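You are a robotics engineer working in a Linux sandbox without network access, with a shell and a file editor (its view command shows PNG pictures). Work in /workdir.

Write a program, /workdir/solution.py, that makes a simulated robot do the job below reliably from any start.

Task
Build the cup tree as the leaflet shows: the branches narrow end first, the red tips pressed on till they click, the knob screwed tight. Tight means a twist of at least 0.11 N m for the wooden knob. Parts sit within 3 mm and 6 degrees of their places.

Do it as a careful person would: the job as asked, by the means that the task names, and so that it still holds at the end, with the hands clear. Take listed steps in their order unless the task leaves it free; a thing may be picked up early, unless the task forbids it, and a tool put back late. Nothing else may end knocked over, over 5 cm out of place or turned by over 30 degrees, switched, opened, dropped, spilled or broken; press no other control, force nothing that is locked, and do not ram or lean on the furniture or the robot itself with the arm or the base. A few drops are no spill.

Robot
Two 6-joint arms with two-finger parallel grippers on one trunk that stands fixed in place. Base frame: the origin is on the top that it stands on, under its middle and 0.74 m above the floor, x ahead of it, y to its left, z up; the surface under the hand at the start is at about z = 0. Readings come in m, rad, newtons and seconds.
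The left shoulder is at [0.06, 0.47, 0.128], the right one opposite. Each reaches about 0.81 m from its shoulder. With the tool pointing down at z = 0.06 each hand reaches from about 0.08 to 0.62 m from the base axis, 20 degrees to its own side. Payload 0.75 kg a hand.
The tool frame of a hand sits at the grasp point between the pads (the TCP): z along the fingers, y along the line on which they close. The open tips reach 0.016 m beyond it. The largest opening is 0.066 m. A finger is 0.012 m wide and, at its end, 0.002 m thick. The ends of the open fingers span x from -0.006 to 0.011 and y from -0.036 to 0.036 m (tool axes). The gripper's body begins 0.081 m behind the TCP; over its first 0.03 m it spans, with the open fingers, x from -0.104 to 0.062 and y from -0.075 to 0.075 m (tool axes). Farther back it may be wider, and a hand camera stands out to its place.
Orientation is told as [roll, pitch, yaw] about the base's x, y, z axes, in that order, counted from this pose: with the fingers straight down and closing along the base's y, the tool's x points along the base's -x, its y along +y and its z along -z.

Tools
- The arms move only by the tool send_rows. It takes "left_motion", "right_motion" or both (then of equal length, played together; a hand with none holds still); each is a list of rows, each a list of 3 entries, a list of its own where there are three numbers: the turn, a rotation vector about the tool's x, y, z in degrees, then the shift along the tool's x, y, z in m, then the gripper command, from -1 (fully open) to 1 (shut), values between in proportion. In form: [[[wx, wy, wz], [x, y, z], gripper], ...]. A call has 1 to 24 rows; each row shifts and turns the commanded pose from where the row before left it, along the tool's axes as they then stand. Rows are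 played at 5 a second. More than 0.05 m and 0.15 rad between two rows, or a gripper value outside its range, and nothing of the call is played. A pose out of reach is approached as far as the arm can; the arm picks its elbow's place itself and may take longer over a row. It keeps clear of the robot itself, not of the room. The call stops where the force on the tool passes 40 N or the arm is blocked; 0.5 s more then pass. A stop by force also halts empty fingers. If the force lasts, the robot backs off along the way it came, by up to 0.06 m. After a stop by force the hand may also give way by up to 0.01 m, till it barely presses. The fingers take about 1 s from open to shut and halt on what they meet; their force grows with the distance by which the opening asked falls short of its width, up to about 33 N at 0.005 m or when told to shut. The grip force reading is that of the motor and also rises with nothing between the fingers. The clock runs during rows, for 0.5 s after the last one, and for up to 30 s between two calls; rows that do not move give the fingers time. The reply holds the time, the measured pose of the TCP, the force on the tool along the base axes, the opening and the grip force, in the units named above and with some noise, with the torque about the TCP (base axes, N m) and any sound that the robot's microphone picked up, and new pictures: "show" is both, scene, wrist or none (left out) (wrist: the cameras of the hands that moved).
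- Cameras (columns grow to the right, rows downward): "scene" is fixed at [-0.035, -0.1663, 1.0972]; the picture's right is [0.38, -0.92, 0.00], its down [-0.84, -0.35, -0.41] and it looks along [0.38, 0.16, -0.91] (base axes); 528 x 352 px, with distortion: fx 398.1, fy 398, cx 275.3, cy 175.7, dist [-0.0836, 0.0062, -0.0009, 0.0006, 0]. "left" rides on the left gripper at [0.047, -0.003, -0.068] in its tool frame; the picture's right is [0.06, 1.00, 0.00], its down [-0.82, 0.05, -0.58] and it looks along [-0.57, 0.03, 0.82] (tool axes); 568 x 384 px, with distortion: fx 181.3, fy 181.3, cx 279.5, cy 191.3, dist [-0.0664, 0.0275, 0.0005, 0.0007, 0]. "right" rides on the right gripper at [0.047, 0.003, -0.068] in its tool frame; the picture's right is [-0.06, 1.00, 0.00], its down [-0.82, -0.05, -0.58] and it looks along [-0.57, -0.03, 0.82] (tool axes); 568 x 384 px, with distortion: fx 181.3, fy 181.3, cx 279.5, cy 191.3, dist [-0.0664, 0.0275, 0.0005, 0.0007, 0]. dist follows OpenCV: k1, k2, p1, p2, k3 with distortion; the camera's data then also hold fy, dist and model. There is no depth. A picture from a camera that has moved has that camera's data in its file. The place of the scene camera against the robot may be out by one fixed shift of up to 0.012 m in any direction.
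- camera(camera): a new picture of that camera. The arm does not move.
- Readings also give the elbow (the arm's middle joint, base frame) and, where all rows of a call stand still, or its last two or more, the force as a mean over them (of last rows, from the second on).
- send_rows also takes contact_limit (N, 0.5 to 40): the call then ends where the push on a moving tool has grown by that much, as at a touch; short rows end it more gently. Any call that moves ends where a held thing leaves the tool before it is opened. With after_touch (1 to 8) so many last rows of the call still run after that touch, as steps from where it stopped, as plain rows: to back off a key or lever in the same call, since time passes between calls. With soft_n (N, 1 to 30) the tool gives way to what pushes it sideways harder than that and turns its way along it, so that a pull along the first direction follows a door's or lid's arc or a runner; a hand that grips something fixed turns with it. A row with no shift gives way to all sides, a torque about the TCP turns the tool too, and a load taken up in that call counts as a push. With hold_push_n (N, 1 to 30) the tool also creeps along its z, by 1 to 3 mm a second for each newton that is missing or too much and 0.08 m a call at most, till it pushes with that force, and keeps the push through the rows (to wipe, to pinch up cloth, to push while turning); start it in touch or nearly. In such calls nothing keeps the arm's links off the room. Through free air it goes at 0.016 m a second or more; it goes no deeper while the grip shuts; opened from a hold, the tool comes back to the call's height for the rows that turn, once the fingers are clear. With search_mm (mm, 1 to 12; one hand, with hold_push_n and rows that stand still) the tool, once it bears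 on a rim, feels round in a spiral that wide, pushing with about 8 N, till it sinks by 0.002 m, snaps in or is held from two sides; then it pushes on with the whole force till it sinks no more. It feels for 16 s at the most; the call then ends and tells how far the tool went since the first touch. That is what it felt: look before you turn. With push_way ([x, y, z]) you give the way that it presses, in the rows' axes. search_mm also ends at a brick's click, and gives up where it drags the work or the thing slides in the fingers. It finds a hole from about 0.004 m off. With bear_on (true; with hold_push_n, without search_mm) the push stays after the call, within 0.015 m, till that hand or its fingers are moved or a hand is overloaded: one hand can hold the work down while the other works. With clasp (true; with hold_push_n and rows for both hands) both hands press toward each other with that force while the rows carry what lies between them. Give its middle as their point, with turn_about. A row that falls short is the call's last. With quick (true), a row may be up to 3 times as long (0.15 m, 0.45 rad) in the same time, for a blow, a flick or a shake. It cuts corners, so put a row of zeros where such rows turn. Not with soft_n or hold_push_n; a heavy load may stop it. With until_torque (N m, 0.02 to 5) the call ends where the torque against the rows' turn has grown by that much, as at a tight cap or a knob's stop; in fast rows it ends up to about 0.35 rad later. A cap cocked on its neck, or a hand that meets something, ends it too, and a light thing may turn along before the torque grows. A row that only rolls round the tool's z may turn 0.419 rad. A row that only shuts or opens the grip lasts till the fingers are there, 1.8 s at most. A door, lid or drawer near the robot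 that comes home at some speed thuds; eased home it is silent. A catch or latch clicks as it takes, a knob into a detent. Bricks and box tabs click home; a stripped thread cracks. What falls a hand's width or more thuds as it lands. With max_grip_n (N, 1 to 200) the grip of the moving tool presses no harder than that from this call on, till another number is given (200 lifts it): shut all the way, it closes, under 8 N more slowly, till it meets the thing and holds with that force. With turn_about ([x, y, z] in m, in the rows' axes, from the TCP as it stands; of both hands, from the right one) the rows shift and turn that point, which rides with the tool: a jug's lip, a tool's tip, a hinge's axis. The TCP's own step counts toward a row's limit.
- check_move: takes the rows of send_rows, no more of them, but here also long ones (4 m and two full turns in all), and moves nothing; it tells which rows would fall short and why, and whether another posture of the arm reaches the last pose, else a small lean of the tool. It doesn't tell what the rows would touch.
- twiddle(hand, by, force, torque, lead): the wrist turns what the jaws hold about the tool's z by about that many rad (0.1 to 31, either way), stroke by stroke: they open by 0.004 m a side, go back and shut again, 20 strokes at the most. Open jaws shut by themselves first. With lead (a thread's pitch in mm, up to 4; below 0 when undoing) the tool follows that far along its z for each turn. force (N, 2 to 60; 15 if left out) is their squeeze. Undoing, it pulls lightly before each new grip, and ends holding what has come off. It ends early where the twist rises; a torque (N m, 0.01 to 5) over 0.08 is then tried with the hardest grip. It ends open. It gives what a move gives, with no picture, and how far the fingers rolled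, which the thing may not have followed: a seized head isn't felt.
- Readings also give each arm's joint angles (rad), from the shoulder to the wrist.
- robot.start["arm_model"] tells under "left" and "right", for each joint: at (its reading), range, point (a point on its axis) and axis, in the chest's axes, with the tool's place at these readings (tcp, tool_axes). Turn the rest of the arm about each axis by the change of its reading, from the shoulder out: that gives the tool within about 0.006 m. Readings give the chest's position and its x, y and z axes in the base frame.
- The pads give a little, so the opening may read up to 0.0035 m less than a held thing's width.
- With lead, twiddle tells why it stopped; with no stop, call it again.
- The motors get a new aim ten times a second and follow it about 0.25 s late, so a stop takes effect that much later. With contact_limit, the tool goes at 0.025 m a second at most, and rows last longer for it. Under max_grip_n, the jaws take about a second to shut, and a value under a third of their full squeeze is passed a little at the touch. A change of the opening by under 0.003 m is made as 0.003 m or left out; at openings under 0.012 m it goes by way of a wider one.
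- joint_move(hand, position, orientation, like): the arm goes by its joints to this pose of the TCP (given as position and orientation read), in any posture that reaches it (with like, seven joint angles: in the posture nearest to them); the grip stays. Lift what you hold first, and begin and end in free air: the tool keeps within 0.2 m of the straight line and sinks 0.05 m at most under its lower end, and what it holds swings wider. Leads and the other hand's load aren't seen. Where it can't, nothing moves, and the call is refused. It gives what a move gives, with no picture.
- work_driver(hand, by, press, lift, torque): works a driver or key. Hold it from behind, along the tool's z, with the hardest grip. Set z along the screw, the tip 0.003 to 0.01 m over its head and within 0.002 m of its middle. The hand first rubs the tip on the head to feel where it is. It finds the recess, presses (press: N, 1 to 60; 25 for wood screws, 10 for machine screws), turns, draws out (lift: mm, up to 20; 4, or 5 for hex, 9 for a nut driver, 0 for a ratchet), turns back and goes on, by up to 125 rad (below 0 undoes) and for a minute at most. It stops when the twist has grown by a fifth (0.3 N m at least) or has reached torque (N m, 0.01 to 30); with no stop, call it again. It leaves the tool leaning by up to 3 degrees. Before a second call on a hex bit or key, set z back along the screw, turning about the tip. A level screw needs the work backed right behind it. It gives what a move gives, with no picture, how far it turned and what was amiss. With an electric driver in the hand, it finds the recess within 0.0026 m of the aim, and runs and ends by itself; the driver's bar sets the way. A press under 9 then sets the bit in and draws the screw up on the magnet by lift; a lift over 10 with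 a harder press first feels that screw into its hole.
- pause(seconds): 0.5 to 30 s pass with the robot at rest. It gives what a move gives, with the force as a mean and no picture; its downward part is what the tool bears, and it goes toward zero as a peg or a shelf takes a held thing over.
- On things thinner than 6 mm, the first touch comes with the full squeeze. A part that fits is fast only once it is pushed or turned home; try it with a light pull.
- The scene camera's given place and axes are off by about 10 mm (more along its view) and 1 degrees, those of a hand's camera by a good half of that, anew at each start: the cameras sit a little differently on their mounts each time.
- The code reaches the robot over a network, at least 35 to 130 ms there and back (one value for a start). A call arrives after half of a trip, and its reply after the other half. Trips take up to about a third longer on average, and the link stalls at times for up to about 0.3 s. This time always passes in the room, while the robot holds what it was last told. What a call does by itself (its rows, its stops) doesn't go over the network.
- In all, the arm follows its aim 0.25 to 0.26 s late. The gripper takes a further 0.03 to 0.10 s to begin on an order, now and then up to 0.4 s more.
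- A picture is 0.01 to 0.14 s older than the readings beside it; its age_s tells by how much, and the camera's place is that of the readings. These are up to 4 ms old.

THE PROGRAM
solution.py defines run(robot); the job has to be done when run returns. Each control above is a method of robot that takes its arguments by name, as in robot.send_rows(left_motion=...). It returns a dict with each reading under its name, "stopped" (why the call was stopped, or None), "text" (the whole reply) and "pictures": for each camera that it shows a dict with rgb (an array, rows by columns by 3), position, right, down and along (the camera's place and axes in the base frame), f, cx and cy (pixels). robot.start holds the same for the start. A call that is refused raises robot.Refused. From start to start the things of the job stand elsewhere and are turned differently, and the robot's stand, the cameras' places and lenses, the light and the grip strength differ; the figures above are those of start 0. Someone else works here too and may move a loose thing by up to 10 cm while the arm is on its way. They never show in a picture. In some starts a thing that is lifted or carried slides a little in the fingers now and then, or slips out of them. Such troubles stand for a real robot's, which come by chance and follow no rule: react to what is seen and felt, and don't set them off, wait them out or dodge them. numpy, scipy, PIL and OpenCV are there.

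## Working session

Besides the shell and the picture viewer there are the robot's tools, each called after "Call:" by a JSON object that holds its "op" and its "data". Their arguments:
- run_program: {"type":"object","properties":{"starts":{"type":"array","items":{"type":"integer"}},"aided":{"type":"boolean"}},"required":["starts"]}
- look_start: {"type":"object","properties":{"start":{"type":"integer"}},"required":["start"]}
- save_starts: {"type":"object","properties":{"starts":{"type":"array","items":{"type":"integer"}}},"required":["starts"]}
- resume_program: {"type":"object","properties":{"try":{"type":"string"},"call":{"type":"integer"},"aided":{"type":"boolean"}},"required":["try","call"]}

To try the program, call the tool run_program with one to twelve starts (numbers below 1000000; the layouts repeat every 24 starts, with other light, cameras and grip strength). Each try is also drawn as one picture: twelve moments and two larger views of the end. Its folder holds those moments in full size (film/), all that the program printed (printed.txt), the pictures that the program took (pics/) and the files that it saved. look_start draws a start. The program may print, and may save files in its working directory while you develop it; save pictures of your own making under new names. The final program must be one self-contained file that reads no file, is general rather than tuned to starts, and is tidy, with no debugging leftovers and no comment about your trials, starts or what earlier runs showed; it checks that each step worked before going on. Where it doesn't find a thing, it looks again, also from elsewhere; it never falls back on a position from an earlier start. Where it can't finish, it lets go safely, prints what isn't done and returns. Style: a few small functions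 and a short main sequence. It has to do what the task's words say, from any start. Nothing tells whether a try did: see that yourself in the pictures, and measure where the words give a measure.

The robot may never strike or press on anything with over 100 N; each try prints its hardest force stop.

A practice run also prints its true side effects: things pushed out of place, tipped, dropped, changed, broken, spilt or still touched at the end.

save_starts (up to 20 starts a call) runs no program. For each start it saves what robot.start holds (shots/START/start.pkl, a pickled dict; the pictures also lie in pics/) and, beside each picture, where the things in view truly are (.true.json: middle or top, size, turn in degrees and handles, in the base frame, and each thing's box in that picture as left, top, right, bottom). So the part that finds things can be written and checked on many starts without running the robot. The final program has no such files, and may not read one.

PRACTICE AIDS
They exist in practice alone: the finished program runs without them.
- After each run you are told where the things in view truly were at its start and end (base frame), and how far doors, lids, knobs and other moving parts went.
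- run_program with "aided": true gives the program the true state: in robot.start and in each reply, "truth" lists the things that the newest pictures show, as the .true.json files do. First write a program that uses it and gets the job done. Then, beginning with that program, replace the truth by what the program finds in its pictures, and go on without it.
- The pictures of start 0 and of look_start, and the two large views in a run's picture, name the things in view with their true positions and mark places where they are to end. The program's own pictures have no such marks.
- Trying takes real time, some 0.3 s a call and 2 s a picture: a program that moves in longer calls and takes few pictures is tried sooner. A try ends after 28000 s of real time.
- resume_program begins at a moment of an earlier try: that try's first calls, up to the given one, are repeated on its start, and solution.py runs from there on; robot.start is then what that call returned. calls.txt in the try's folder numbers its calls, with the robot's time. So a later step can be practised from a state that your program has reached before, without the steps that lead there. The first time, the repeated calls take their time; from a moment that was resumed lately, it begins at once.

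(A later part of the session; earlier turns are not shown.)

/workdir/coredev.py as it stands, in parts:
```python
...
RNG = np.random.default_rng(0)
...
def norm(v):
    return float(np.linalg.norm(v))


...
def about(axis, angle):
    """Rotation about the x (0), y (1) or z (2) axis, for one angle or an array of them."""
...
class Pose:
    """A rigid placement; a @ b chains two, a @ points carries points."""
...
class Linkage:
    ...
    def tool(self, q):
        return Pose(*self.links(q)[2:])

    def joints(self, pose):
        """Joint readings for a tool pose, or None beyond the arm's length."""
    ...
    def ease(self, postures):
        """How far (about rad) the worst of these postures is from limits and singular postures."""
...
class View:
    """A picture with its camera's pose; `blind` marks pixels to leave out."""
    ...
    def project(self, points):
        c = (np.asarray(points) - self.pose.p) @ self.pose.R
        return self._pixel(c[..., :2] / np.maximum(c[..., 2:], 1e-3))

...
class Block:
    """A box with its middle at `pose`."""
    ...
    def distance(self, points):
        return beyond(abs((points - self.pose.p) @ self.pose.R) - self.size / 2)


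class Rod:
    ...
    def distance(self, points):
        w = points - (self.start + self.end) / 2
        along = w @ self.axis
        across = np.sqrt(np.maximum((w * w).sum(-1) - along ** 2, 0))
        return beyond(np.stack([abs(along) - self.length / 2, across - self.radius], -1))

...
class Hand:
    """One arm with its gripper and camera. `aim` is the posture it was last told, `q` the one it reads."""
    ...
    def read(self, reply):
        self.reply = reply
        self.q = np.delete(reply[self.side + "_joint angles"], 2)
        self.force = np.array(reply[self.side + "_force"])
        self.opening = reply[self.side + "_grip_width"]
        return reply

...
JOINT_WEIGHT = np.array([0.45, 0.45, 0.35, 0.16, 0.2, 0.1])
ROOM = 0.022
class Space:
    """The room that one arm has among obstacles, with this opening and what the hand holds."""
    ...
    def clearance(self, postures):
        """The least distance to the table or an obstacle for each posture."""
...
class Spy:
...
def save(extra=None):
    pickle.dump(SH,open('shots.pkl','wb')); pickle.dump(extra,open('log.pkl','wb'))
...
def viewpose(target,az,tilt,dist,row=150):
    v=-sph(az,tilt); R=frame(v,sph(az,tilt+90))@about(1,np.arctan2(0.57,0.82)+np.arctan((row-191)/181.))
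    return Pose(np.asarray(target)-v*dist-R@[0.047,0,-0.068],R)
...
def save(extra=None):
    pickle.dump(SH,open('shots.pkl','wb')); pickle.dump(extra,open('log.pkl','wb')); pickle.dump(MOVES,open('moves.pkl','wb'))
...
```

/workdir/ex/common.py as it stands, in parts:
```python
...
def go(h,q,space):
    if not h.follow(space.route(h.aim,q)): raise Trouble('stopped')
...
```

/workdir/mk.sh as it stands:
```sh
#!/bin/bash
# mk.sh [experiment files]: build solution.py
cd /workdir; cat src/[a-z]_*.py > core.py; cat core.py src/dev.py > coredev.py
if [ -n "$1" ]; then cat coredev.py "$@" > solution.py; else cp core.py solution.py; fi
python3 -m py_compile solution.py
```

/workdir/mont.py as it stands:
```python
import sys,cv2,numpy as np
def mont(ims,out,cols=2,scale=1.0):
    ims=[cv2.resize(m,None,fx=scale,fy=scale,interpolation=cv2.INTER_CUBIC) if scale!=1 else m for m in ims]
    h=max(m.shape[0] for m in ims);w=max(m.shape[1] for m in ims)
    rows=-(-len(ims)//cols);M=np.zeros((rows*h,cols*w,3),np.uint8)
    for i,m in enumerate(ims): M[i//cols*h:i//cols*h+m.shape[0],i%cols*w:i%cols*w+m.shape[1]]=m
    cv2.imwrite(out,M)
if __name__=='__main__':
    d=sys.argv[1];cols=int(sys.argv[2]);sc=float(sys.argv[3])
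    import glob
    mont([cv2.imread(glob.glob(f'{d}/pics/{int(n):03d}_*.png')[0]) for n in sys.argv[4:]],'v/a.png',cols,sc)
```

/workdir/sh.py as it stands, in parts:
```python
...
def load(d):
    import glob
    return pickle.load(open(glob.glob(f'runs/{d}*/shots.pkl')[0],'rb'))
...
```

```bash
cd /workdir && for f in ex/common.py ex/common2.py ex/e3.py ex/e5.py ex/e7.py ex/e8.py ex/e9.py sh.py an.py; do echo "#### $f"; cat $f; done
```

```text
#### ex/common.py

def world_truth(r):
    obs=[Block(Pose([-.15,0,.6]),[.36,.07,1.2]),Rod(0*Z,.06*Z,.05)]
    for t in r['truth']:
        c=np.array(t['centre']); n=t['name']
        if n=='leaflet':
            f=about(2,np.radians(t['yaw']+90))
            obs.append(Block(Pose(c+f@[-.043,0,0],f@about(1,np.radians(20))),[.012,.42,.285]))
        elif 'holder' in n or 'rack' in n: obs.append(Block(Pose(c,about(2,np.radians(t['yaw']))),t['size']))
        elif 'knob' in n or 'cap' in n: obs.append(Rod(c*[1,1,0],c*[1,1,2],t['size'][0]/2))
    return obs
def placed(shape,pose): return [r.placed(pose) for r in shape]
def holding(alpha,h): return Pose(PAD+h*np.array([np.sin(alpha),0,np.cos(alpha)]),about(1,alpha+np.pi))
def spheres(hold,length,radius): return [np.r_[hold@(z*Z),radius] for z in np.linspace(radius,length-radius,int(length/radius/1.5)+1)]
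def go(h,q,space):
    if not h.follow(space.route(h.aim,q)): raise Trouble('stopped')
def tour(h,stand,obs,n=7):
    sp=Space(h.arm,obs+placed(STAND,stand),.066); c=[]
    while len(c)<80:
        g=viewpose(stand@[0,0,0.11],RNG.uniform(0,360),RNG.uniform(0,55),RNG.uniform(0.21,0.26),120); g=g.turned(turn(g.z*RNG.normal()*0.25),g.p)
        q,room=sp.room([g])
        if room>.04: c.append(q[0])
    c=np.array(c); ch=[c[np.argmin(np.linalg.norm(c-h.q,axis=1))]]
    while len(ch)<n: ch.append(c[np.argmax(np.min([np.linalg.norm((c-x)*[1,1,1,1,1,.4],axis=1) for x in ch],0))])
    V=[]
    while ch:
        q=ch.pop(int(np.argmin([norm((x-h.q)*JOINT_WEIGHT) for x in ch]))); go(h,q,sp); V.append(h.look())
    f=h.calibrate_camera(V[:3]); S=[]; ms=[]
    for v in V:
        v.pose=v.tool@h.camera
        f=Fit([(v,STAND,())],stand,stand@STAND_MIDDLE,freedom(0.012*np.eye(3),0.04*np.eye(3)),search=(30,12,5))
        f=Fit([(v,STAND,())],f.pose,f.pose@STAND_MIDDLE,freedom(0.004*np.eye(3),0.02*np.eye(3)),search=(5,)); ms.append(f.match)
        if f.match>.5: S.append((v.q,v.tool.inv@f.pose,f.spread))
    st=h.calibrate_arm(S,stand); print('tour',np.round(ms,2),mm(h.arm.offsets),mm(h.arm.bias.p),mm(st.p-stand.p))
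    return st
def best(h,space,target,hold,offs,cost=lambda pose:0):
    out=[]
    for psi in np.radians(np.arange(0,360,10)):
        g=target@Pose(R=about(2,psi))@hold.inv
        q,room=space.room([g+o*target.z for o in offs])
        if room>0.0: out.append((min(room,.012)*100+min(h.arm.ease(q),.3)*3-cost(g),psi,q,room,g))
    return max(out,key=lambda x:x[0]) if out else None
def tr_pose(t): return t['centre'],t['tilt'],t['yaw']
#### ex/common2.py
def pick(robot,L,obs,stand,B,i,alpha):
    b=B[i]; others=[r for j,x in enumerate(B) if j!=i and x is not None for r in placed(BRANCH,x)]
    hold=holding(alpha,.074); L.set_opening(.03)
    r=best(L,Space(L.arm,obs+others+stand,.03),b,hold,[.045,.02,0]); g=r[4]; print('pick psi',deg(r[1]),mm(r[3]))
    go(L,r[2][0],Space(L.arm,obs+others+stand+placed(BRANCH,b),.03))
    for up in (.045,.025):
        L.settle(g+up*Z,within=.002); v=L.look()
        f=Fit([(v,BRANCH,others)],b,b@(.08*Z),freedom([.004*X,.004*Y,.001*Z],[.01*X,.01*Y]),search=(14,5)); print('  branch',round(f.match,2),f.count,mm(f.pose@(.074*Z)-b@(.074*Z)))
        g=g+(f.pose@(.074*Z)-b@(.074*Z))*[1,1,0]; b=b+(f.pose@(.074*Z)-b@(.074*Z))*[1,1,0]
    L.steer(g); L.settle(g); L.set_opening(0); print('  grip',L.opening); hold=L.pose.inv@b
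    L.shift(.03*Z,.01); V=[L.look()]; L.shift(.04*Z); V.append(L.look()); B[i]=None
    return hold,V
def inhand(L,V,hold):
    f=Fit([(v.moved_to(L.camera),BRANCH,()) for v in V],hold,PAD,freedom([.002*X,.0007*Y,.002*Z],[.006*X,.03*Y,.006*Z]),search=(10,4))
    print('  hold',round(f.match,2),f.count,'tip',mm(f.pose.p),mm(f.pose.p-hold.p),deg(rotvec(f.pose.R@hold.R.T)),mm(np.sqrt(np.diag(f.spread)))); return f.pose
#### ex/e3.py
CAP=[Rod(0*Z,.018*Z,.009,rings=[(0,.009,0),(1,.0085,0)],step=.0015)]
def run(robot):
    robot=Spy(robot); L=Hand(robot,'left'); r0=robot.start; obs=world_truth(r0)
    t=truth(r0,'stand')[0]; S=tour(L,Pose(t['centre'][:2]+[0],about(2,np.radians(t['yaw']))),obs,6)
    B=[Pose(np.array(t['centre'])-.045*Z) for t in truth(r0,'steel branch')]
    alpha=np.radians(20); shape=list(STAND); done=0
    show=lambda:print([tr_pose(t) for t in robot.truth if t['centre'][2]>.1 and 'leaf' not in t['name']])
    try:
      for k,off in ((0,[0,.002,0]),(1,[.002,0,0])):
        sp=Space(L.arm,obs+placed(shape,S),.012)
        cost=lambda g:-g.R[:,0]@(S@SOCKETS[k]).R[:,0]
        robot.tag=f'pick{k}'; hold,V=pick(robot,L,obs,placed(shape,S),B,done,alpha); hold=inhand(L,V,hold); robot.tag=f'ins{k}'
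        r=best(L,sp,S@SOCKETS[k],hold,[.02,0,-.022],cost); roll=Pose(R=about(2,r[1]))
        go(L,r[2][0],Space(L.arm,obs+placed(shape,S)+[r for x in B if x for r in placed(BRANCH,x)],.012,spheres(hold,.09,.0064)))
        for gap in (.012,.004):
            L.settle(S@SOCKETS[k]@roll@Pose(gap*Z)@hold.inv,hold.p); v=L.look(); V.append(v); hold=inhand(L,V,hold)
            f=Fit([(v,shape,placed(BRANCH,L.pose@hold))],S,S@STAND_MIDDLE,freedom([.003*X,.003*Y,.0015*Z],[.008*X,.008*Y,.02*Z])); S=f.pose
        M=S@SOCKETS[k]; L.settle(M@Pose(off)@roll@Pose(.001*Z)@hold.inv,hold.p,.0005); f0=L.force
        st=lambda w:print('  ',w,L.reply['time'],mm(M.inv@(L.pose@hold.p)),mm(M.inv@(L.aimed@hold.p)),np.round((L.force-f0)@M.R,1))
        st('before'); L.play([L.aim]*3,hold_push_n=6,search_mm=4,push_way=(-hold.z).tolist()); st('after'); L.look(); show()
        if (M.inv@(L.pose@hold.p))[2]>-.012: return
        L.forget_aim(); L.set_opening(.025); st('open'); L.shift(-.03*L.pose.z); L.look(); show()
        shape+=placed(BRANCH,SOCKETS[k]@Pose(-.022*Z))[1:]; done+=1
      C=truth(r0,'red tip'); rest=[r for x in B if x for r in placed(BRANCH,x)]
      for k in (0,1):
        robot.tag=f'cap{k}'; c=Pose(C[k]['centre'][:2]+[0]); ob=[o for o in obs if not(isinstance(o,Rod) and norm(o.start-c.p)<.005)]
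        hold=holding(alpha,.012); L.set_opening(.035); sp=Space(L.arm,ob+rest+placed(shape,S),.035)
        r=best(L,sp,c,hold,[.05,.02,.005]); g=r[4]; go(L,r[2][0],sp)
        for up in (.04,.02):
            L.settle(g+up*Z,within=.002); v=L.look()
            f=Fit([(v,CAP,())],c,c.p,freedom([.005*X,.005*Y,.001*Z]),search=(16,5)); print('  cap',round(f.match,2),f.count,mm(f.pose.p-c.p)); d=(f.pose.p-c.p)*[1,1,0]; g=g+d; c=c+d
        L.steer(g); L.settle(g); L.look(); L.set_opening(0); print('  grip',L.opening); hold=L.pose.inv@c; L.look(); L.shift(.05*Z); L.look()
        E=S@SOCKETS[k]@Pose(.068*Z); sp=Space(L.arm,ob+rest+placed(shape,S),.018)
        r=best(L,sp,E,hold,[.03,.01],lambda g:-g.R[:,0]@E.R[:,0]); roll=Pose(R=about(2,r[1])); go(L,r[2][0],sp)
        b=S@SOCKETS[k]@Pose(-.022*Z)
        for gap in (.03,.015,.006):
            L.settle(E@roll@Pose(gap*Z)@hold.inv,hold.p); v=L.look()
            f=Fit([(v,shape,placed(CAP,L.pose@hold))],S,S@STAND_MIDDLE,freedom([.003*X,.003*Y,.0015*Z],[.008*X,.008*Y,.02*Z])); S=f.pose; b=S@SOCKETS[k]@Pose(-.022*Z)
            f2=Fit([(v,BRANCH[1:],placed(CAP,L.pose@hold))],b,b@(.011*Z),freedom([.0005*X,.0005*Y,.0005*Z,.001*b.z],[.03*b.R[:,0],.03*b.R[:,1]])); E=f2.pose@Pose(.09*Z)
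            print(' gap',gap,round(f.match,2),round(f2.match,2),f2.count,'end',mm(b.inv@E.p),mm(np.sqrt(np.diag(f2.spread))[:3]))
        M=E; L.settle(M@roll@Pose(.002*Z)@hold.inv,hold.p,.0005); f0=L.force
        for n in range(12):
            if n<5: ok=L.steer(M@roll@Pose(-.002*n*Z)@hold.inv)
            else: ok=L.shift(-.0025*M.z)
            st(n)
            if n in(3,8): L.look()
            if not ok or ((L.force-f0)@M.R)[2]>25 or 'click' in L.reply['text']: break
        L.look(); show(); L.steer(L.pose); L.set_opening(.03); L.shift(-.03*L.pose.z); L.look(); show()
    finally: save()
#### ex/e5.py
import json
def run(robot):
    robot=Spy(robot); L=Hand(robot,'left'); r0={'truth':json.load(open('/workdir/shots/0/pics/000_scene.true.json'))['things']}
    obs=world_truth(r0); L.shift(.04*Z); L.set_opening(.066); alpha=np.radians(20)
    S=Pose([.225,.171,0],about(2,np.radians(104))); shape=STAND+placed(BRANCH,SOCKETS[1]@Pose(-.022*Z))[1:]
    rest=placed(BRANCH,Pose([.362,.376,.006]))+placed(BRANCH,Pose([.406,.387,.006]))+[Block(Pose([.197,.273,.01]),[.04,.1,.02])]
    S=tour(L,S,obs+rest+placed(shape,S),5)
    show=lambda:print([(t['name'][:5],)+tr_pose(t) for t in robot.truth if t['centre'][2]>.1 and 'leaf' not in t['name']])
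    st=lambda w:print('  ',w,mm(M.inv@(L.pose@hold.p)),mm(M.inv@(L.aimed@hold.p)),np.round((L.force-f0)@M.R,1),L.opening)
    C=truth(r0,'red tip'); k=1
    try:
        robot.tag=f'cap{k}'; c=Pose(C[k]['centre'][:2]+[0]); ob=[o for o in obs if not(isinstance(o,Rod) and norm(o.start-c.p)<.005)]
        hold=holding(alpha,.017); L.set_opening(.035); sp=Space(L.arm,ob+rest+placed(shape,S),.035)
        r=best(L,sp,c,hold,[.05,.02,.005]); g=r[4]; go(L,r[2][0],sp)
        for up in (.04,.015):
            L.settle(g+up*Z,within=.002); v=L.look()
            f=Fit([(v,TIP,())],c,c.p,freedom([.005*X,.005*Y,.001*Z]),search=(16,5)); print('  cap',round(f.match,2),f.count,mm(f.pose.p-c.p)); d=(f.pose.p-c.p)*[1,1,0]; g=g+d; c=c+d
        L.steer(g); L.settle(g); L.look(); L.set_opening(0); print('  grip',L.opening); hold=L.pose.inv@c; L.look(); L.shift(.05*Z); V=[L.look()]
        f=Fit([(v.moved_to(L.camera),TIP,()) for v in V],hold,PAD,freedom([.0015*X,.001*Y,.0015*Z],[.006*X,.02*Y,.006*Z]),search=(10,4)); print('hold',f.match,f.count,mm(f.pose.p-hold.p),deg(rotvec(f.pose.R@hold.R.T))); hold=f.pose
        E=S@SOCKETS[k]@Pose(.068*Z); sp=Space(L.arm,ob+rest+placed(shape,S),.018)
        r=best(L,sp,E,hold,[.03,.01],lambda g:-g.R[:,0]@E.R[:,0]); roll=Pose(R=about(2,r[1])); go(L,r[2][0],sp)
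        for gap in (.03,.015,.006):
            L.settle(E@roll@Pose(gap*Z)@hold.inv,hold.p); v=L.look()
            f=Fit([(v,shape,placed(TIP,L.pose@hold))],S,S@STAND_MIDDLE,freedom([.003*X,.003*Y,.0015*Z],[.008*X,.008*Y,.02*Z])); S=f.pose; b=S@SOCKETS[k]@Pose(-.022*Z)
            f2=Fit([(v,BRANCH[1:],placed(TIP,L.pose@hold))],b,b@(.011*Z),freedom([.0005*X,.0005*Y,.0005*Z,.001*b.z],[.03*b.R[:,0],.03*b.R[:,1]])); E=f2.pose@Pose(.09*Z)
            print(' gap',gap,round(f.match,2),round(f2.match,2),f2.count,'end',mm(b.inv@E.p),mm(np.sqrt(np.diag(f2.spread))[:3]))
        M=E; L.settle(M@roll@Pose(.003*Z)@hold.inv,hold.p,.0005); f0=L.force; print('calls',robot.n)
        for n in range(16):
            if n<4: ok=L.steer(M@roll@Pose((.001-.002*n)*Z)@hold.inv)
            else: ok=L.shift(-.002*M.z)
            st(n)
            if n in(3,8,12): L.look(); show()
            if not ok or ((L.force-f0)@M.R)[2]>25 or 'click' in L.reply['text']: break
        L.look(); show(); L.steer(L.pose); L.set_opening(.03); L.shift(-.03*L.pose.z); L.look(); show()
    finally: save()
#### ex/e7.py
import json
def run(robot):
    robot=Spy(robot); L=Hand(robot,'left'); r0={'truth':json.load(open('/workdir/shots/0/pics/000_scene.true.json'))['things']}
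    obs=world_truth(r0); L.shift(.04*Z); L.set_opening(.066)
    S=Pose([.225,.171,0],about(2,np.radians(104))); shape=STAND+placed(BRANCH,SOCKETS[1]@Pose(-.022*Z))[1:]
    rest=placed(BRANCH,Pose([.362,.376,.006]))+placed(BRANCH,Pose([.406,.387,.006]))+[Block(Pose([.197,.273,.01]),[.04,.1,.02])]
    S=tour(L,S,obs+rest+placed(shape,S),6)
    show=lambda:print([(t['name'][:5],)+tr_pose(t) for t in robot.truth if t['centre'][2]>.1 and 'leaf' not in t['name']])
    st=lambda w:print('  ',w,L.reply['time'],mm(M.inv@(L.pose@hold.p)),mm(M.inv@(L.aimed@hold.p)),np.round((L.force-f0),1),L.opening,L.reply['left_wrist_torque'],round(L.q[5],2))
    try:
        robot.tag='knob'; c=Pose(truth(r0,'knob')[0]['centre'][:2]+[0]); ob=[o for o in obs if not(isinstance(o,Rod) and norm(o.start-c.p)<.005)]
        hold=L.arm.bias.inv@Pose(.034*Z,about(1,np.pi)); L.set_opening(.052); sp=Space(L.arm,ob+rest+placed(shape,S),.052)
        r=best(L,sp,c,hold,[.05,.02,.0]); g=r[4]; go(L,r[2][0],sp)
        for up in (.04,.015):
            L.settle(g+up*Z,within=.002); v=L.look()
            f=Fit([(v,KNOB,())],c,c.p,freedom([.005*X,.005*Y,.001*Z]),search=(16,5)); print('  knob',round(f.match,2),f.count,mm(f.pose.p-c.p)); d=(f.pose.p-c.p)*[1,1,0]; g=g+d; c=c+d
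        L.steer(g); L.settle(g); L.look(); p0=L.pose.p; L.set_opening(0); print('  grip',L.opening,mm(L.pose.p-p0)); L.look(); L.shift(.05*Z); V=[L.look()]
        f=Fit([(v.moved_to(L.camera),KNOB,()) for v in V],hold,PAD,freedom([.0015*X,.001*Y,.0015*Z],[.006*X,.01*Y]),search=(10,4)); print('hold',f.match,f.count,mm(f.pose.p-hold.p),deg(rotvec(f.pose.R@hold.R.T))); hold=f.pose
        E=S@Pose(.211*Z); sp=Space(L.arm,ob+rest+placed(shape,S),.034,spheres(hold,.035,.017))
        r=best(L,sp,E,hold,[.02,.01],lambda g:abs(L.arm.joints(g)[5]+1.5)); roll=Pose(R=about(2,r[1])); go(L,r[2][0],sp)
        for gap in (.02,.006):
            L.settle(E@roll@Pose(gap*Z)@hold.inv,hold.p); v=L.look()
            f=Fit([(v,shape,placed(KNOB,L.pose@hold))],S,S@STAND_MIDDLE,freedom([.003*X,.003*Y,.0015*Z],[.008*X,.008*Y,.02*Z])); S=f.pose; print(' gap',gap,round(f.match,2),f.count,mm(S@(.211*Z)-E.p)); E=S@Pose(.211*Z)
        M=E; L.settle(M@roll@Pose(.003*Z)@hold.inv,hold.p,.0005); f0=L.force; print('calls',robot.n)
        for n in range(8):
            ok=L.steer(M@roll@Pose((.001-.002*n)*Z)@hold.inv) if n<3 else L.shift(-.002*Z)
            st(n)
            if not ok or (L.force-f0)[2]>4: break
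        L.look(); show(); print('calls',robot.n)
        L.play([L.aim+[0,0,0,0,0,.3*k] for k in range(1,14)]); st('rolled'); L.look(); show()
        for n in range(3):
            r=L.read(robot.twiddle(hand='left',by=25,force=15,torque=.16,lead=1.25)); L.forget_aim(); st('tw'); print([k for k in r if 'left' not in k and 'right' not in k]); L.look(); show()
        L.grip=-1; L.shift(.04*Z); L.look(); show()
    finally: save()
#### ex/e8.py
def run(robot):
    robot=resumed(robot); L=Hand(robot,'left'); L.grip=1; p0=L.pose.p
    show=lambda:[(t['centre'],t['yaw']) for t in robot.truth if t['centre'][2]>.1 and 'leaf' not in t['name'] and 'steel' not in t['name']]
    def st(w): L.look(); print('  ',w,L.reply['time'],mm(L.pose.p-p0),np.round(L.force,1),L.reply['left_wrist_torque'][2],round(L.q[5],2),round(L.aim[5],2),show())
    def roll(to,step,**k):
        n=int(np.ceil(abs(to-L.aim[5])/step)); return L.play([L.aim+np.r_[0,0,0,0,0,(to-L.aim[5])*(i+1)/n] for i in range(n)],**k)
    try:
        for n in range(10):
            ok=roll(-2.8,.3,until_torque=.12); st(f'stroke {n}')
            if not ok: break
            L.set_opening(.046); L.shift(-.001*Z); roll(2.8,.4); L.set_opening(0)
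        print('calls',robot.n)
        for k in range(12): roll(L.aim[5]-.03,.03); st('slow')
        print('calls',robot.n)
        for F in (10,20):
            L.play([L.aim]*8,hold_push_n=F); st('push')
            for k in range(8): roll(L.aim[5]-.04,.04); st('slow')
    finally: save()
#### ex/e9.py
def run(robot):
    robot=Spy(robot); L=Hand(robot,'left'); R=Hand(robot,'right')
    obs=[Block(Pose([-.15,0,.6]),[.36,.07,1.2]),Block(Pose([.6,0,0]),[.9,2,.5])]
    go(R,np.array([0,-.33,1.59,0,1.9,0]),Space(R.arm,obs,.066))
    sp=Space(L.arm,obs,.066)
    for i,t in enumerate(([.42,.32],[.42,.08],[.38,-.12],[.16,-.02],[.18,.22])):
        c=[]
        for az in range(0,360,15):
            for tilt in (0,10,20,30,40):
                g=viewpose(t+[0],az,tilt,.44,110); q,room=sp.room([g])
                if room>.025: c.append((tilt*.03+abs(wrap(np.radians(az)-np.pi)),q[0],az,tilt))
        c=min(c,key=lambda x:x[0]); go(L,c[1],sp); L.look()
    robot.camera(camera='scene'); save()
#### sh.py
import pickle,sys,cv2,numpy as np
from mont import mont
def load(d):
    import glob
    return pickle.load(open(glob.glob(f'runs/{d}*/shots.pkl')[0],'rb'))
if __name__=='__main__':
    S=load(sys.argv[1]);cols=int(sys.argv[2]);sc=float(sys.argv[3]);x,y,w,h=map(int,sys.argv[4].split(','))
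    idx=[int(a) for a in sys.argv[5:]] or range(len(S))
    ims=[]
    for i in idx:
        tag,cam,r=S[i];m=np.ascontiguousarray(r['pictures'][cam]['rgb'][y:y+h,x:x+w,::-1])
        m=cv2.resize(m,None,fx=sc,fy=sc,interpolation=cv2.INTER_CUBIC)
        cv2.putText(m,f'{i} {tag}',(2,12),0,0.45,(0,255,255),1);ims.append(m)
    mont(ims,'v/a.png',cols)
#### an.py
from coredev import *
import glob
from mont import mont
class R_:
    def __init__(s,r): s.start=r
def views_of(d,side='left',calib=(0,1,2)):
    S=[s for s in pickle.load(open(d+'/shots.pkl','rb')) if s[1]==side]
    h=Hand(R_(S[0][2]),side)
    def mk(r):
        h.read(r); h.robot.camera=lambda camera:r; v=h.look(); v.r=r; return v
    h.calibrate_camera([mk(S[i][2]) for i in calib])
    V=[mk(s[2]) for s in S]
    for v,s in zip(V,S): v.tag=s[0]
    return h,V
def true_stand(r):
    t=truth(r,'stand')[0]; return Pose(t['centre'][:2]+[0],about(2,np.radians(t['yaw'])))
```

```bash
cd /workdir && python3 sh.py 017 3 1 0,0,568,384 0 1 2 3 4 5; ls runs/017_start7; cat runs/017_start7/printed.txt | head -40
```

```text
calls.txt
film
film.png
log.pkl
moves.pkl
pics
printed.txt
shots.pkl
solution.py
```

View /workdir/v/a.png

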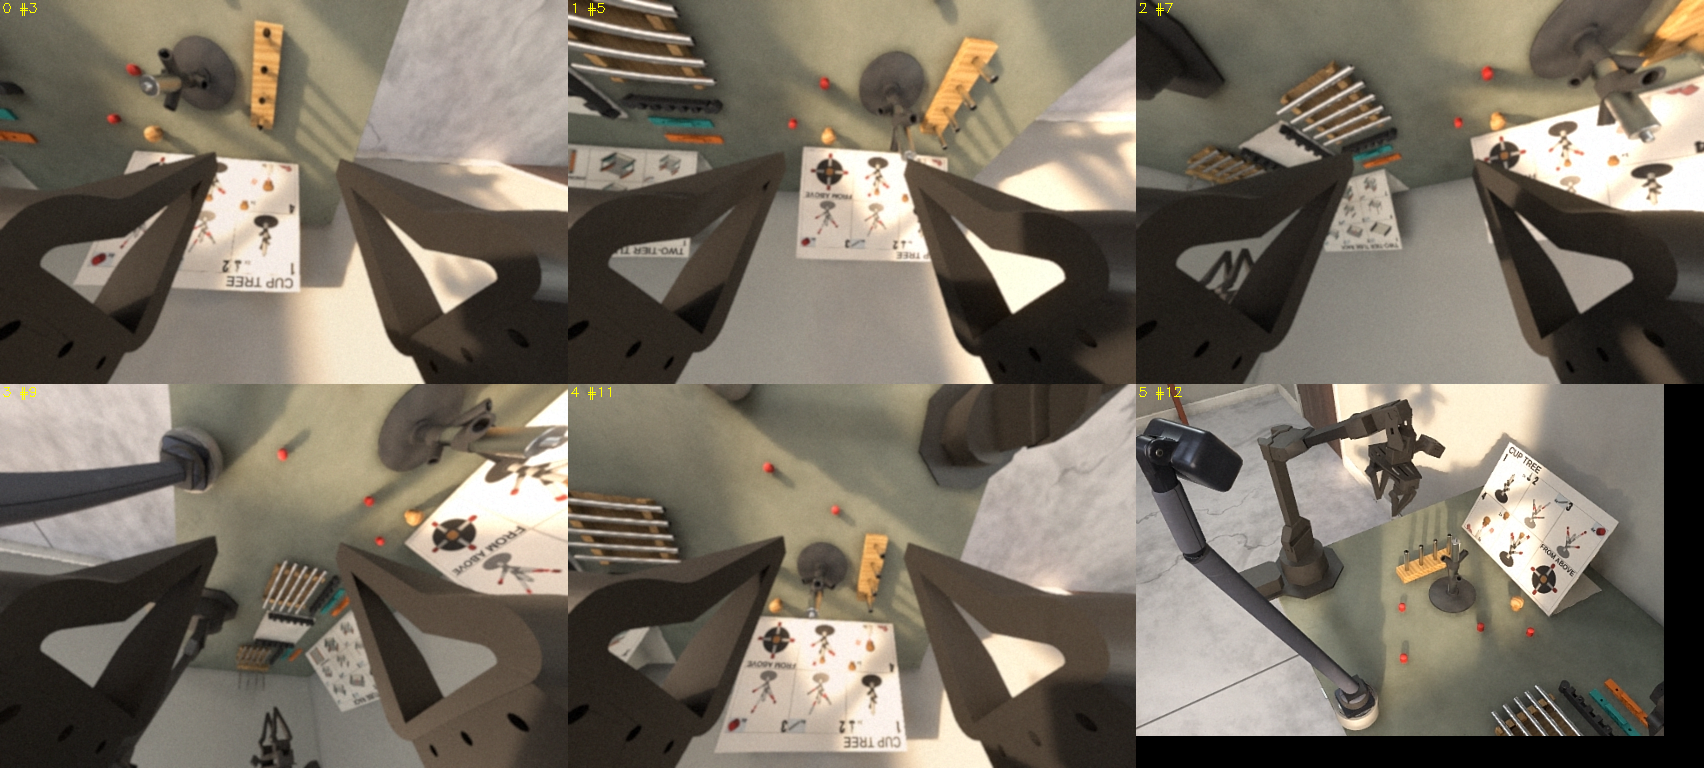

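```bash
cd /workdir && cat > a11.py <<'E'
import json,glob,numpy as np
from coredev import *
seen=set()
for k in range(24):
    T={}
    for f in glob.glob(f'shots/{k}/pics/*.true.json')+glob.glob(f'shots/{k+24}/pics/*.true.json'):
        for t in json.load(open(f))['things']: T[t['name']+str(np.round(t['centre'],2))]=t
    T=list(T.values())
    if k==0:
        for t in T: print(t['name'],t['centre'],t['size'],t['yaw'])
    mine=[t for t in T if 'red tip' in t['name'] or 'wooden knob' in t['name']]
    out=[]
    for t in mine:
        d=[(Block(Pose(np.array(o['centre'])*[1,1,0],about(2,np.radians(o['yaw']))),[*o['size'][:2],1]).distance(np.array(t['centre'])),o['name']) for o in T if o is not t and o['centre']!=t['centre'] and o['size'][0]<1]
        out.append(min(d))
    print(k,len(mine),[(round(1000*a),b[:12]) for a,b in sorted(out)[:3]],[(t['centre'][:2],t['size']) for t in T if 'leaflet' in t['name'] and t['centre'][1]<0])
E
python3 a11.py | cut -c1-200
python3 - <<'E'
import cv2,numpy as np,sys
sys.path.insert(0,'/workdir')
from mont import mont
ims=[cv2.resize(cv2.imread(f'/workdir/shots/{k}/pics/000_left.png')[:250,60:510],(225,125),interpolation=cv2.INTER_AREA) for k in range(40)]
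mont(ims,'/workdir/v/a.png',8)
E
```

```text
cup tree stand [0.225, 0.172, 0.106] [0.13, 0.13, 0.211] 104.0
steel branch [0.273, 0.353, 0.051] [0.013, 0.013, 0.09] -75.0
steel branch [0.317, 0.364, 0.051] [0.013, 0.013, 0.09] -75.0
steel branch [0.362, 0.376, 0.051] [0.013, 0.013, 0.09] -75.0
steel branch [0.406, 0.387, 0.051] [0.013, 0.013, 0.09] -75.0
red tip cap [0.368, 0.09, 0.01] [0.018, 0.018, 0.019] -108.0
red tip cap [0.308, 0.031, 0.01] [0.018, 0.018, 0.019] 145.0
red tip cap [0.056, 0.196, 0.01] [0.018, 0.018, 0.019] -175.0
red tip cap [0.048, 0.132, 0.01] [0.018, 0.018, 0.019] -134.0
wooden knob [0.386, 0.262, 0.018] [0.034, 0.034, 0.035] 137.0
wooden branch holder [0.34, 0.37, 0.012] [0.182, 0.048, 0.024] 15.0
white rack base [0.275, -0.5, 0.02] [0.244, 0.208, 0.04] -90.0
leaflet [0.584, 0.253, 0.133] [0.42, 0.193, 0.265] -90.0
leaflet [0.579, -0.5, 0.133] [0.42, 0.193, 0.265] -90.0
long bright tube [0.272, -0.23, 0.022] [0.22, 0.012, 0.012] -90.0
teal locking strip [0.382, -0.265, 0.007] [0.02, 0.144, 0.014] 0.0
0 5 [(52, 'red tip cap'), (54, 'red tip cap'), (72, 'red tip cap')] [([0.579, -0.5], [0.42, 0.193, 0.265])]
1 5 [(28, 'cup tree sta'), (92, 'wooden knob'), (95, 'long bright ')] []
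2 5 [(38, 'cup tree sta'), (58, 'red tip cap'), (58, 'wooden knob')] []
3 5 [(40, 'black side r'), (41, 'leaflet'), (43, 'red tip cap')] []
4 5 [(46, 'leaflet'), (50, 'cup tree sta'), (73, 'cup tree sta')] []
5 5 [(45, 'wooden branc'), (50, 'cup tree sta'), (69, 'leaflet')] [([0.579, -0.5], [0.42, 0.193, 0.265])]
6 5 [(38, 'red tip cap'), (41, 'red tip cap'), (66, 'long bright ')] []
7 5 [(67, 'wooden knob'), (68, 'cup tree sta'), (78, 'red tip cap')] []
8 5 [(53, 'wooden knob'), (63, 'red tip cap'), (66, 'red tip cap')] []
9 5 [(40, 'red tip cap'), (43, 'red tip cap'), (67, 'red tip cap')] []
10 5 [(32, 'wooden knob'), (32, 'red tip cap'), (43, 'red tip cap')] []
11 5 [(37, 'red tip cap'), (39, 'red tip cap'), (40, 'long bright ')] []
12 5 [(40, 'wooden branc'), (67, 'wooden knob'), (78, 'red tip cap')] []
13 5 [(36, 'leaflet'), (47, 'cup tree sta'), (69, 'leaflet')] []
14 5 [(32, 'cup tree sta'), (42, 'red tip cap'), (58, 'wooden branc')] []
15 7 [(-8, 'red tip cap'), (-8, 'red tip cap'), (-8, 'red tip cap')] []
16 5 [(30, 'red tip cap'), (31, 'red tip cap'), (36, 'wooden knob')] [([0.629, -0.45], [0.42, 0.193, 0.265])]
17 5 [(39, 'cup tree sta'), (47, 'red tip cap'), (66, 'cup tree sta')] []
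18 5 [(42, 'wooden knob'), (53, 'red tip cap'), (66, 'red tip cap')] []
19 5 [(43, 'cup tree sta'), (49, 'long bright '), (60, 'wooden knob')] []
20 5 [(53, 'long bright '), (64, 'cup tree sta'), (70, 'red tip cap')] []
21 5 [(41, 'wooden knob'), (51, 'leaflet'), (52, 'red tip cap')] []
22 5 [(37, 'leaflet'), (47, 'cup tree sta'), (64, 'wooden knob')] [([0.629, -0.45], [0.42, 0.193, 0.265])]
23 5 [(30, 'long bright '), (52, 'steel branch'), (80, 'wooden knob')] []
```

View /workdir/v/a.png

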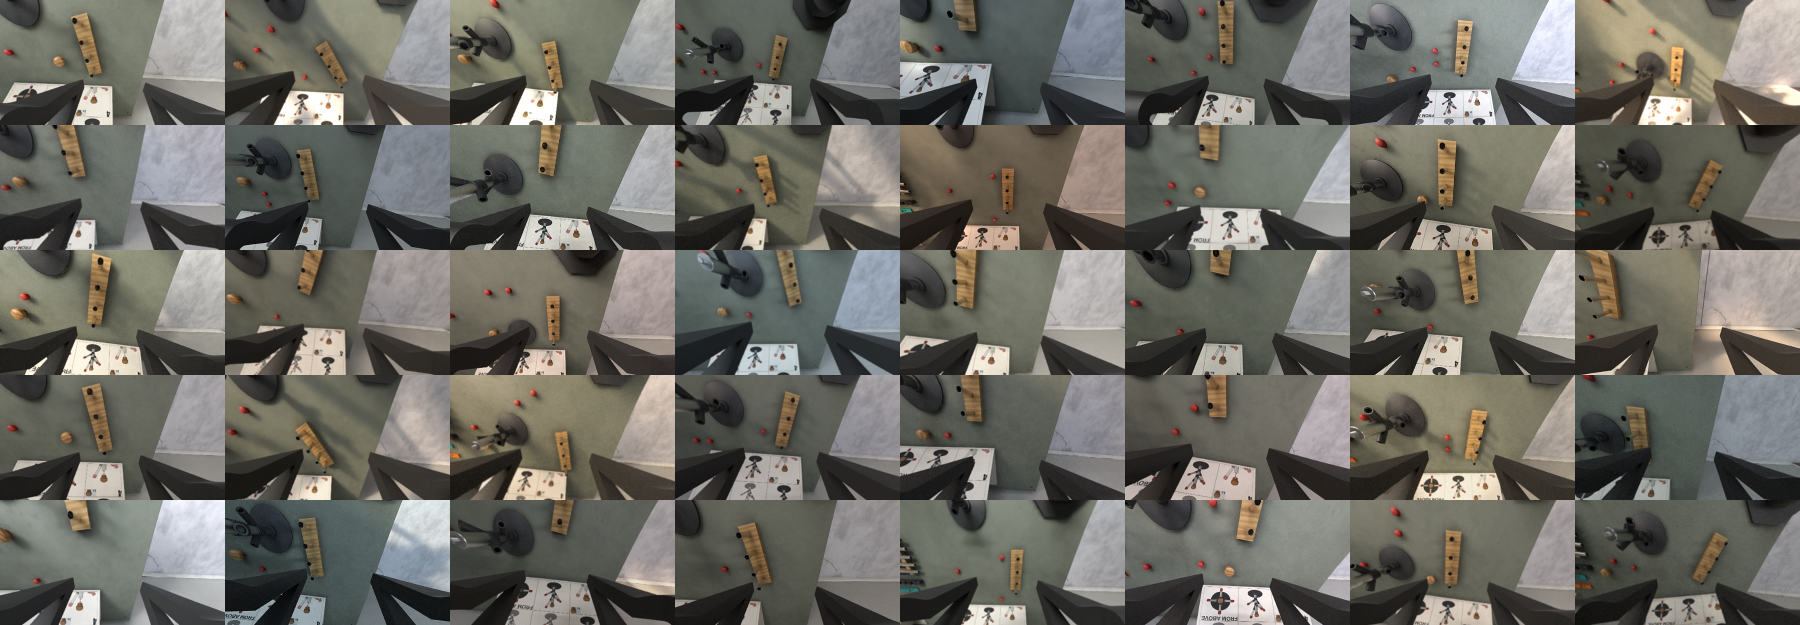

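```bash
cd /workdir && cat >> src/f_plan.py <<'E'


def viewpoint(hand, target, distance, bearing, tilt, roll=0.0):
    """A tool pose whose camera has the target in the part of its picture that the fingers leave free."""
    R = about(2, bearing) @ about(1, tilt + np.pi) @ about(2, roll - np.pi / 2)
    return Pose(target - distance * R[:, 2], R @ about(0, -0.4)) @ hand.camera.inv


def vantages(hand, space, target, distance, most_tilt=0.8):
    """Postures with a view of the target from about this distance, those from right above first."""
    tries = RNG.uniform([0.9 * distance, -np.pi, 0, -0.3], [1.15 * distance, np.pi, most_tilt, 0.3], (300, 4))
    postures = [hand.arm.joints(viewpoint(hand, target, *t)) for t in tries[np.argsort(tries[:, 2])]]
    postures = np.array([q for q in postures if hand.arm.ease(q) > 0.1]).reshape(-1, 6)
    return postures[space.clearance(postures) > ROOM] if len(postures) else postures
E
cat > ex/e10.py <<'E'
HOME = np.array([0, -0.33, 1.59, 0, 1.9, 0])
def run(robot):
    robot=Spy(robot); L=Hand(robot,'left'); R=Hand(robot,'right'); L.grip=-1
    obs=[Block(Pose([-.15,0,.6]),[.36,.07,1.2]),Block(Pose([.5,0,0]),[1,2,.54])]
    go(R,HOME,Space(R.arm,obs,.066))
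    sp=Space(L.arm,obs,.066); T={}
    def look():
        L.look(); T.update({t['name']:t for t in robot.truth})
    for t in ([.44,.34,0],[.44,.1,0],[.4,-.14,0],[.17,-.03,0],[.17,.22,0]):
        c=vantages(L,sp,np.array(t),.43); c=c[:max(8,len(c)//2)]
        go(L,c[np.argmin(abs(c[:,5]))],sp); look()
    s=np.array(T['cup tree stand']['centre']); c=vantages(L,sp,s,.3); ch=[L.q]
    while len(ch)<7: ch.append(c[np.argmax(np.min([np.linalg.norm((c-x)*[1,1,1,1,1,.4],axis=1) for x in ch],0))])
    ch=ch[1:]
    while ch:
        go(L,ch.pop(int(np.argmin([norm((x-L.q)*JOINT_WEIGHT) for x in ch]))),sp); look()
    save()
E
./mk.sh ex/common.py ex/e10.py && python3 - <<'E'
import pickle
from coredev import *
class R_: start=pickle.load(open('shots/0/start.pkl','rb'))
L=Hand(R_,'left')
g=viewpoint(L,np.array([.4,.3,0]),.43,np.pi,.2); print(g.p,np.round(g.R,2)); v=View(R_.start['pictures']['left'],g@L.camera); print(v.project(np.array([.4,.3,0])))
g=viewpose([.4,.3,0],180,11.5,.43,115); print(g.p,np.round(g.R,2))
obs=[Block(Pose([-.15,0,.6]),[.36,.07,1.2]),Block(Pose([.5,0,0]),[1,2,.54])]; sp=Space(L.arm,obs,.066)
import time;t0=time.time()
for t in ([.44,.34,0],[.44,.1,0],[.4,-.14,0],[.17,-.03,0],[.17,.22,0]):
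    c=vantages(L,sp,np.array(t),.43); print(len(c),np.round(c[np.argmin(abs(c[:max(8,len(c)//2),5]))],2))
print(len(vantages(L,sp,np.array([.38,0,.1]),.3)),time.time()-t0)
E
```

```text
[0.36085628 0.30036733 0.35253311] [[-1.    0.06 -0.01]
 [ 0.06  1.    0.  ]
 [ 0.01  0.   -1.  ]]
[279.52268568 115.53865487]
[0.36064437 0.3        0.35293821] [[-1.    0.   -0.01]
 [ 0.    1.    0.  ]
 [ 0.01 -0.   -1.  ]]
69 [ 0.4   0.11  1.04 -0.05  2.01  0.07]
27 [ 0.81  0.11  1.01 -0.02  1.81  0.08]
1 [1.03 0.31 0.87 0.04 1.56 0.01]
21 [ 1.38  0.27  0.85 -0.04  1.9  -0.21]
118 [ 1.13 -0.12  1.37  0.01  2.03 -0.12]
15 0.1285107135772705
```

```bash
cd /workdir && python3 - <<'E'
s=open('src/f_plan.py').read()
s=s.replace("most_tilt=0.8)","most_tilt=0.9)").replace("[1.15 * distance, np.pi, most_tilt, 0.3], (300, 4))","[1.25 * distance, np.pi, most_tilt, 0.3], (1500, 4))")
open('src/f_plan.py','w').write(s)
E
./mk.sh ex/common.py ex/e10.py && python3 - <<'E'
import pickle
from coredev import *
class R_: start=pickle.load(open('shots/0/start.pkl','rb'))
L=Hand(R_,'left')
obs=[Block(Pose([-.15,0,.6]),[.36,.07,1.2]),Block(Pose([.5,0,0]),[1,2,.54])]; sp=Space(L.arm,obs,.066)
import time;t0=time.time()
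for t in ([.44,.34,0],[.44,.1,0],[.4,-.14,0],[.17,-.03,0],[.17,.22,0]):
    c=vantages(L,sp,np.array(t),.43); q=c[np.argmin(abs(c[:max(8,len(c)//2),5]))]; print(len(c),np.round(q,2),(L.arm.tool(q)@L.camera).p)
print(len(vantages(L,sp,np.array([.38,0,.1]),.28)),time.time()-t0)
E
sed -i 's/vantages(L,sp,s,.3)/vantages(L,sp,s,.28)/' ex/e10.py; ./mk.sh ex/common.py ex/e10.py
```

```text
308 [ 0.4  -0.1   1.39 -0.05  1.76  0.  ] [0.32246993 0.36319477 0.37893135]
138 [ 0.63 -0.05  1.15  0.13  1.77  0.01] [0.29155538 0.27869582 0.42882104]
39 [1.06 0.1  1.1  0.   1.48 0.01] [0.24237687 0.1321293  0.39154971]
142 [ 1.52 -0.22  1.34 -0.13  1.71  0.01] [0.08514095 0.21314747 0.42542535]
369 [ 1.18 -0.11  1.39 -0.01  2.01  0.02] [0.15170813 0.23927682 0.39454028]
36 0.5765430927276611
```

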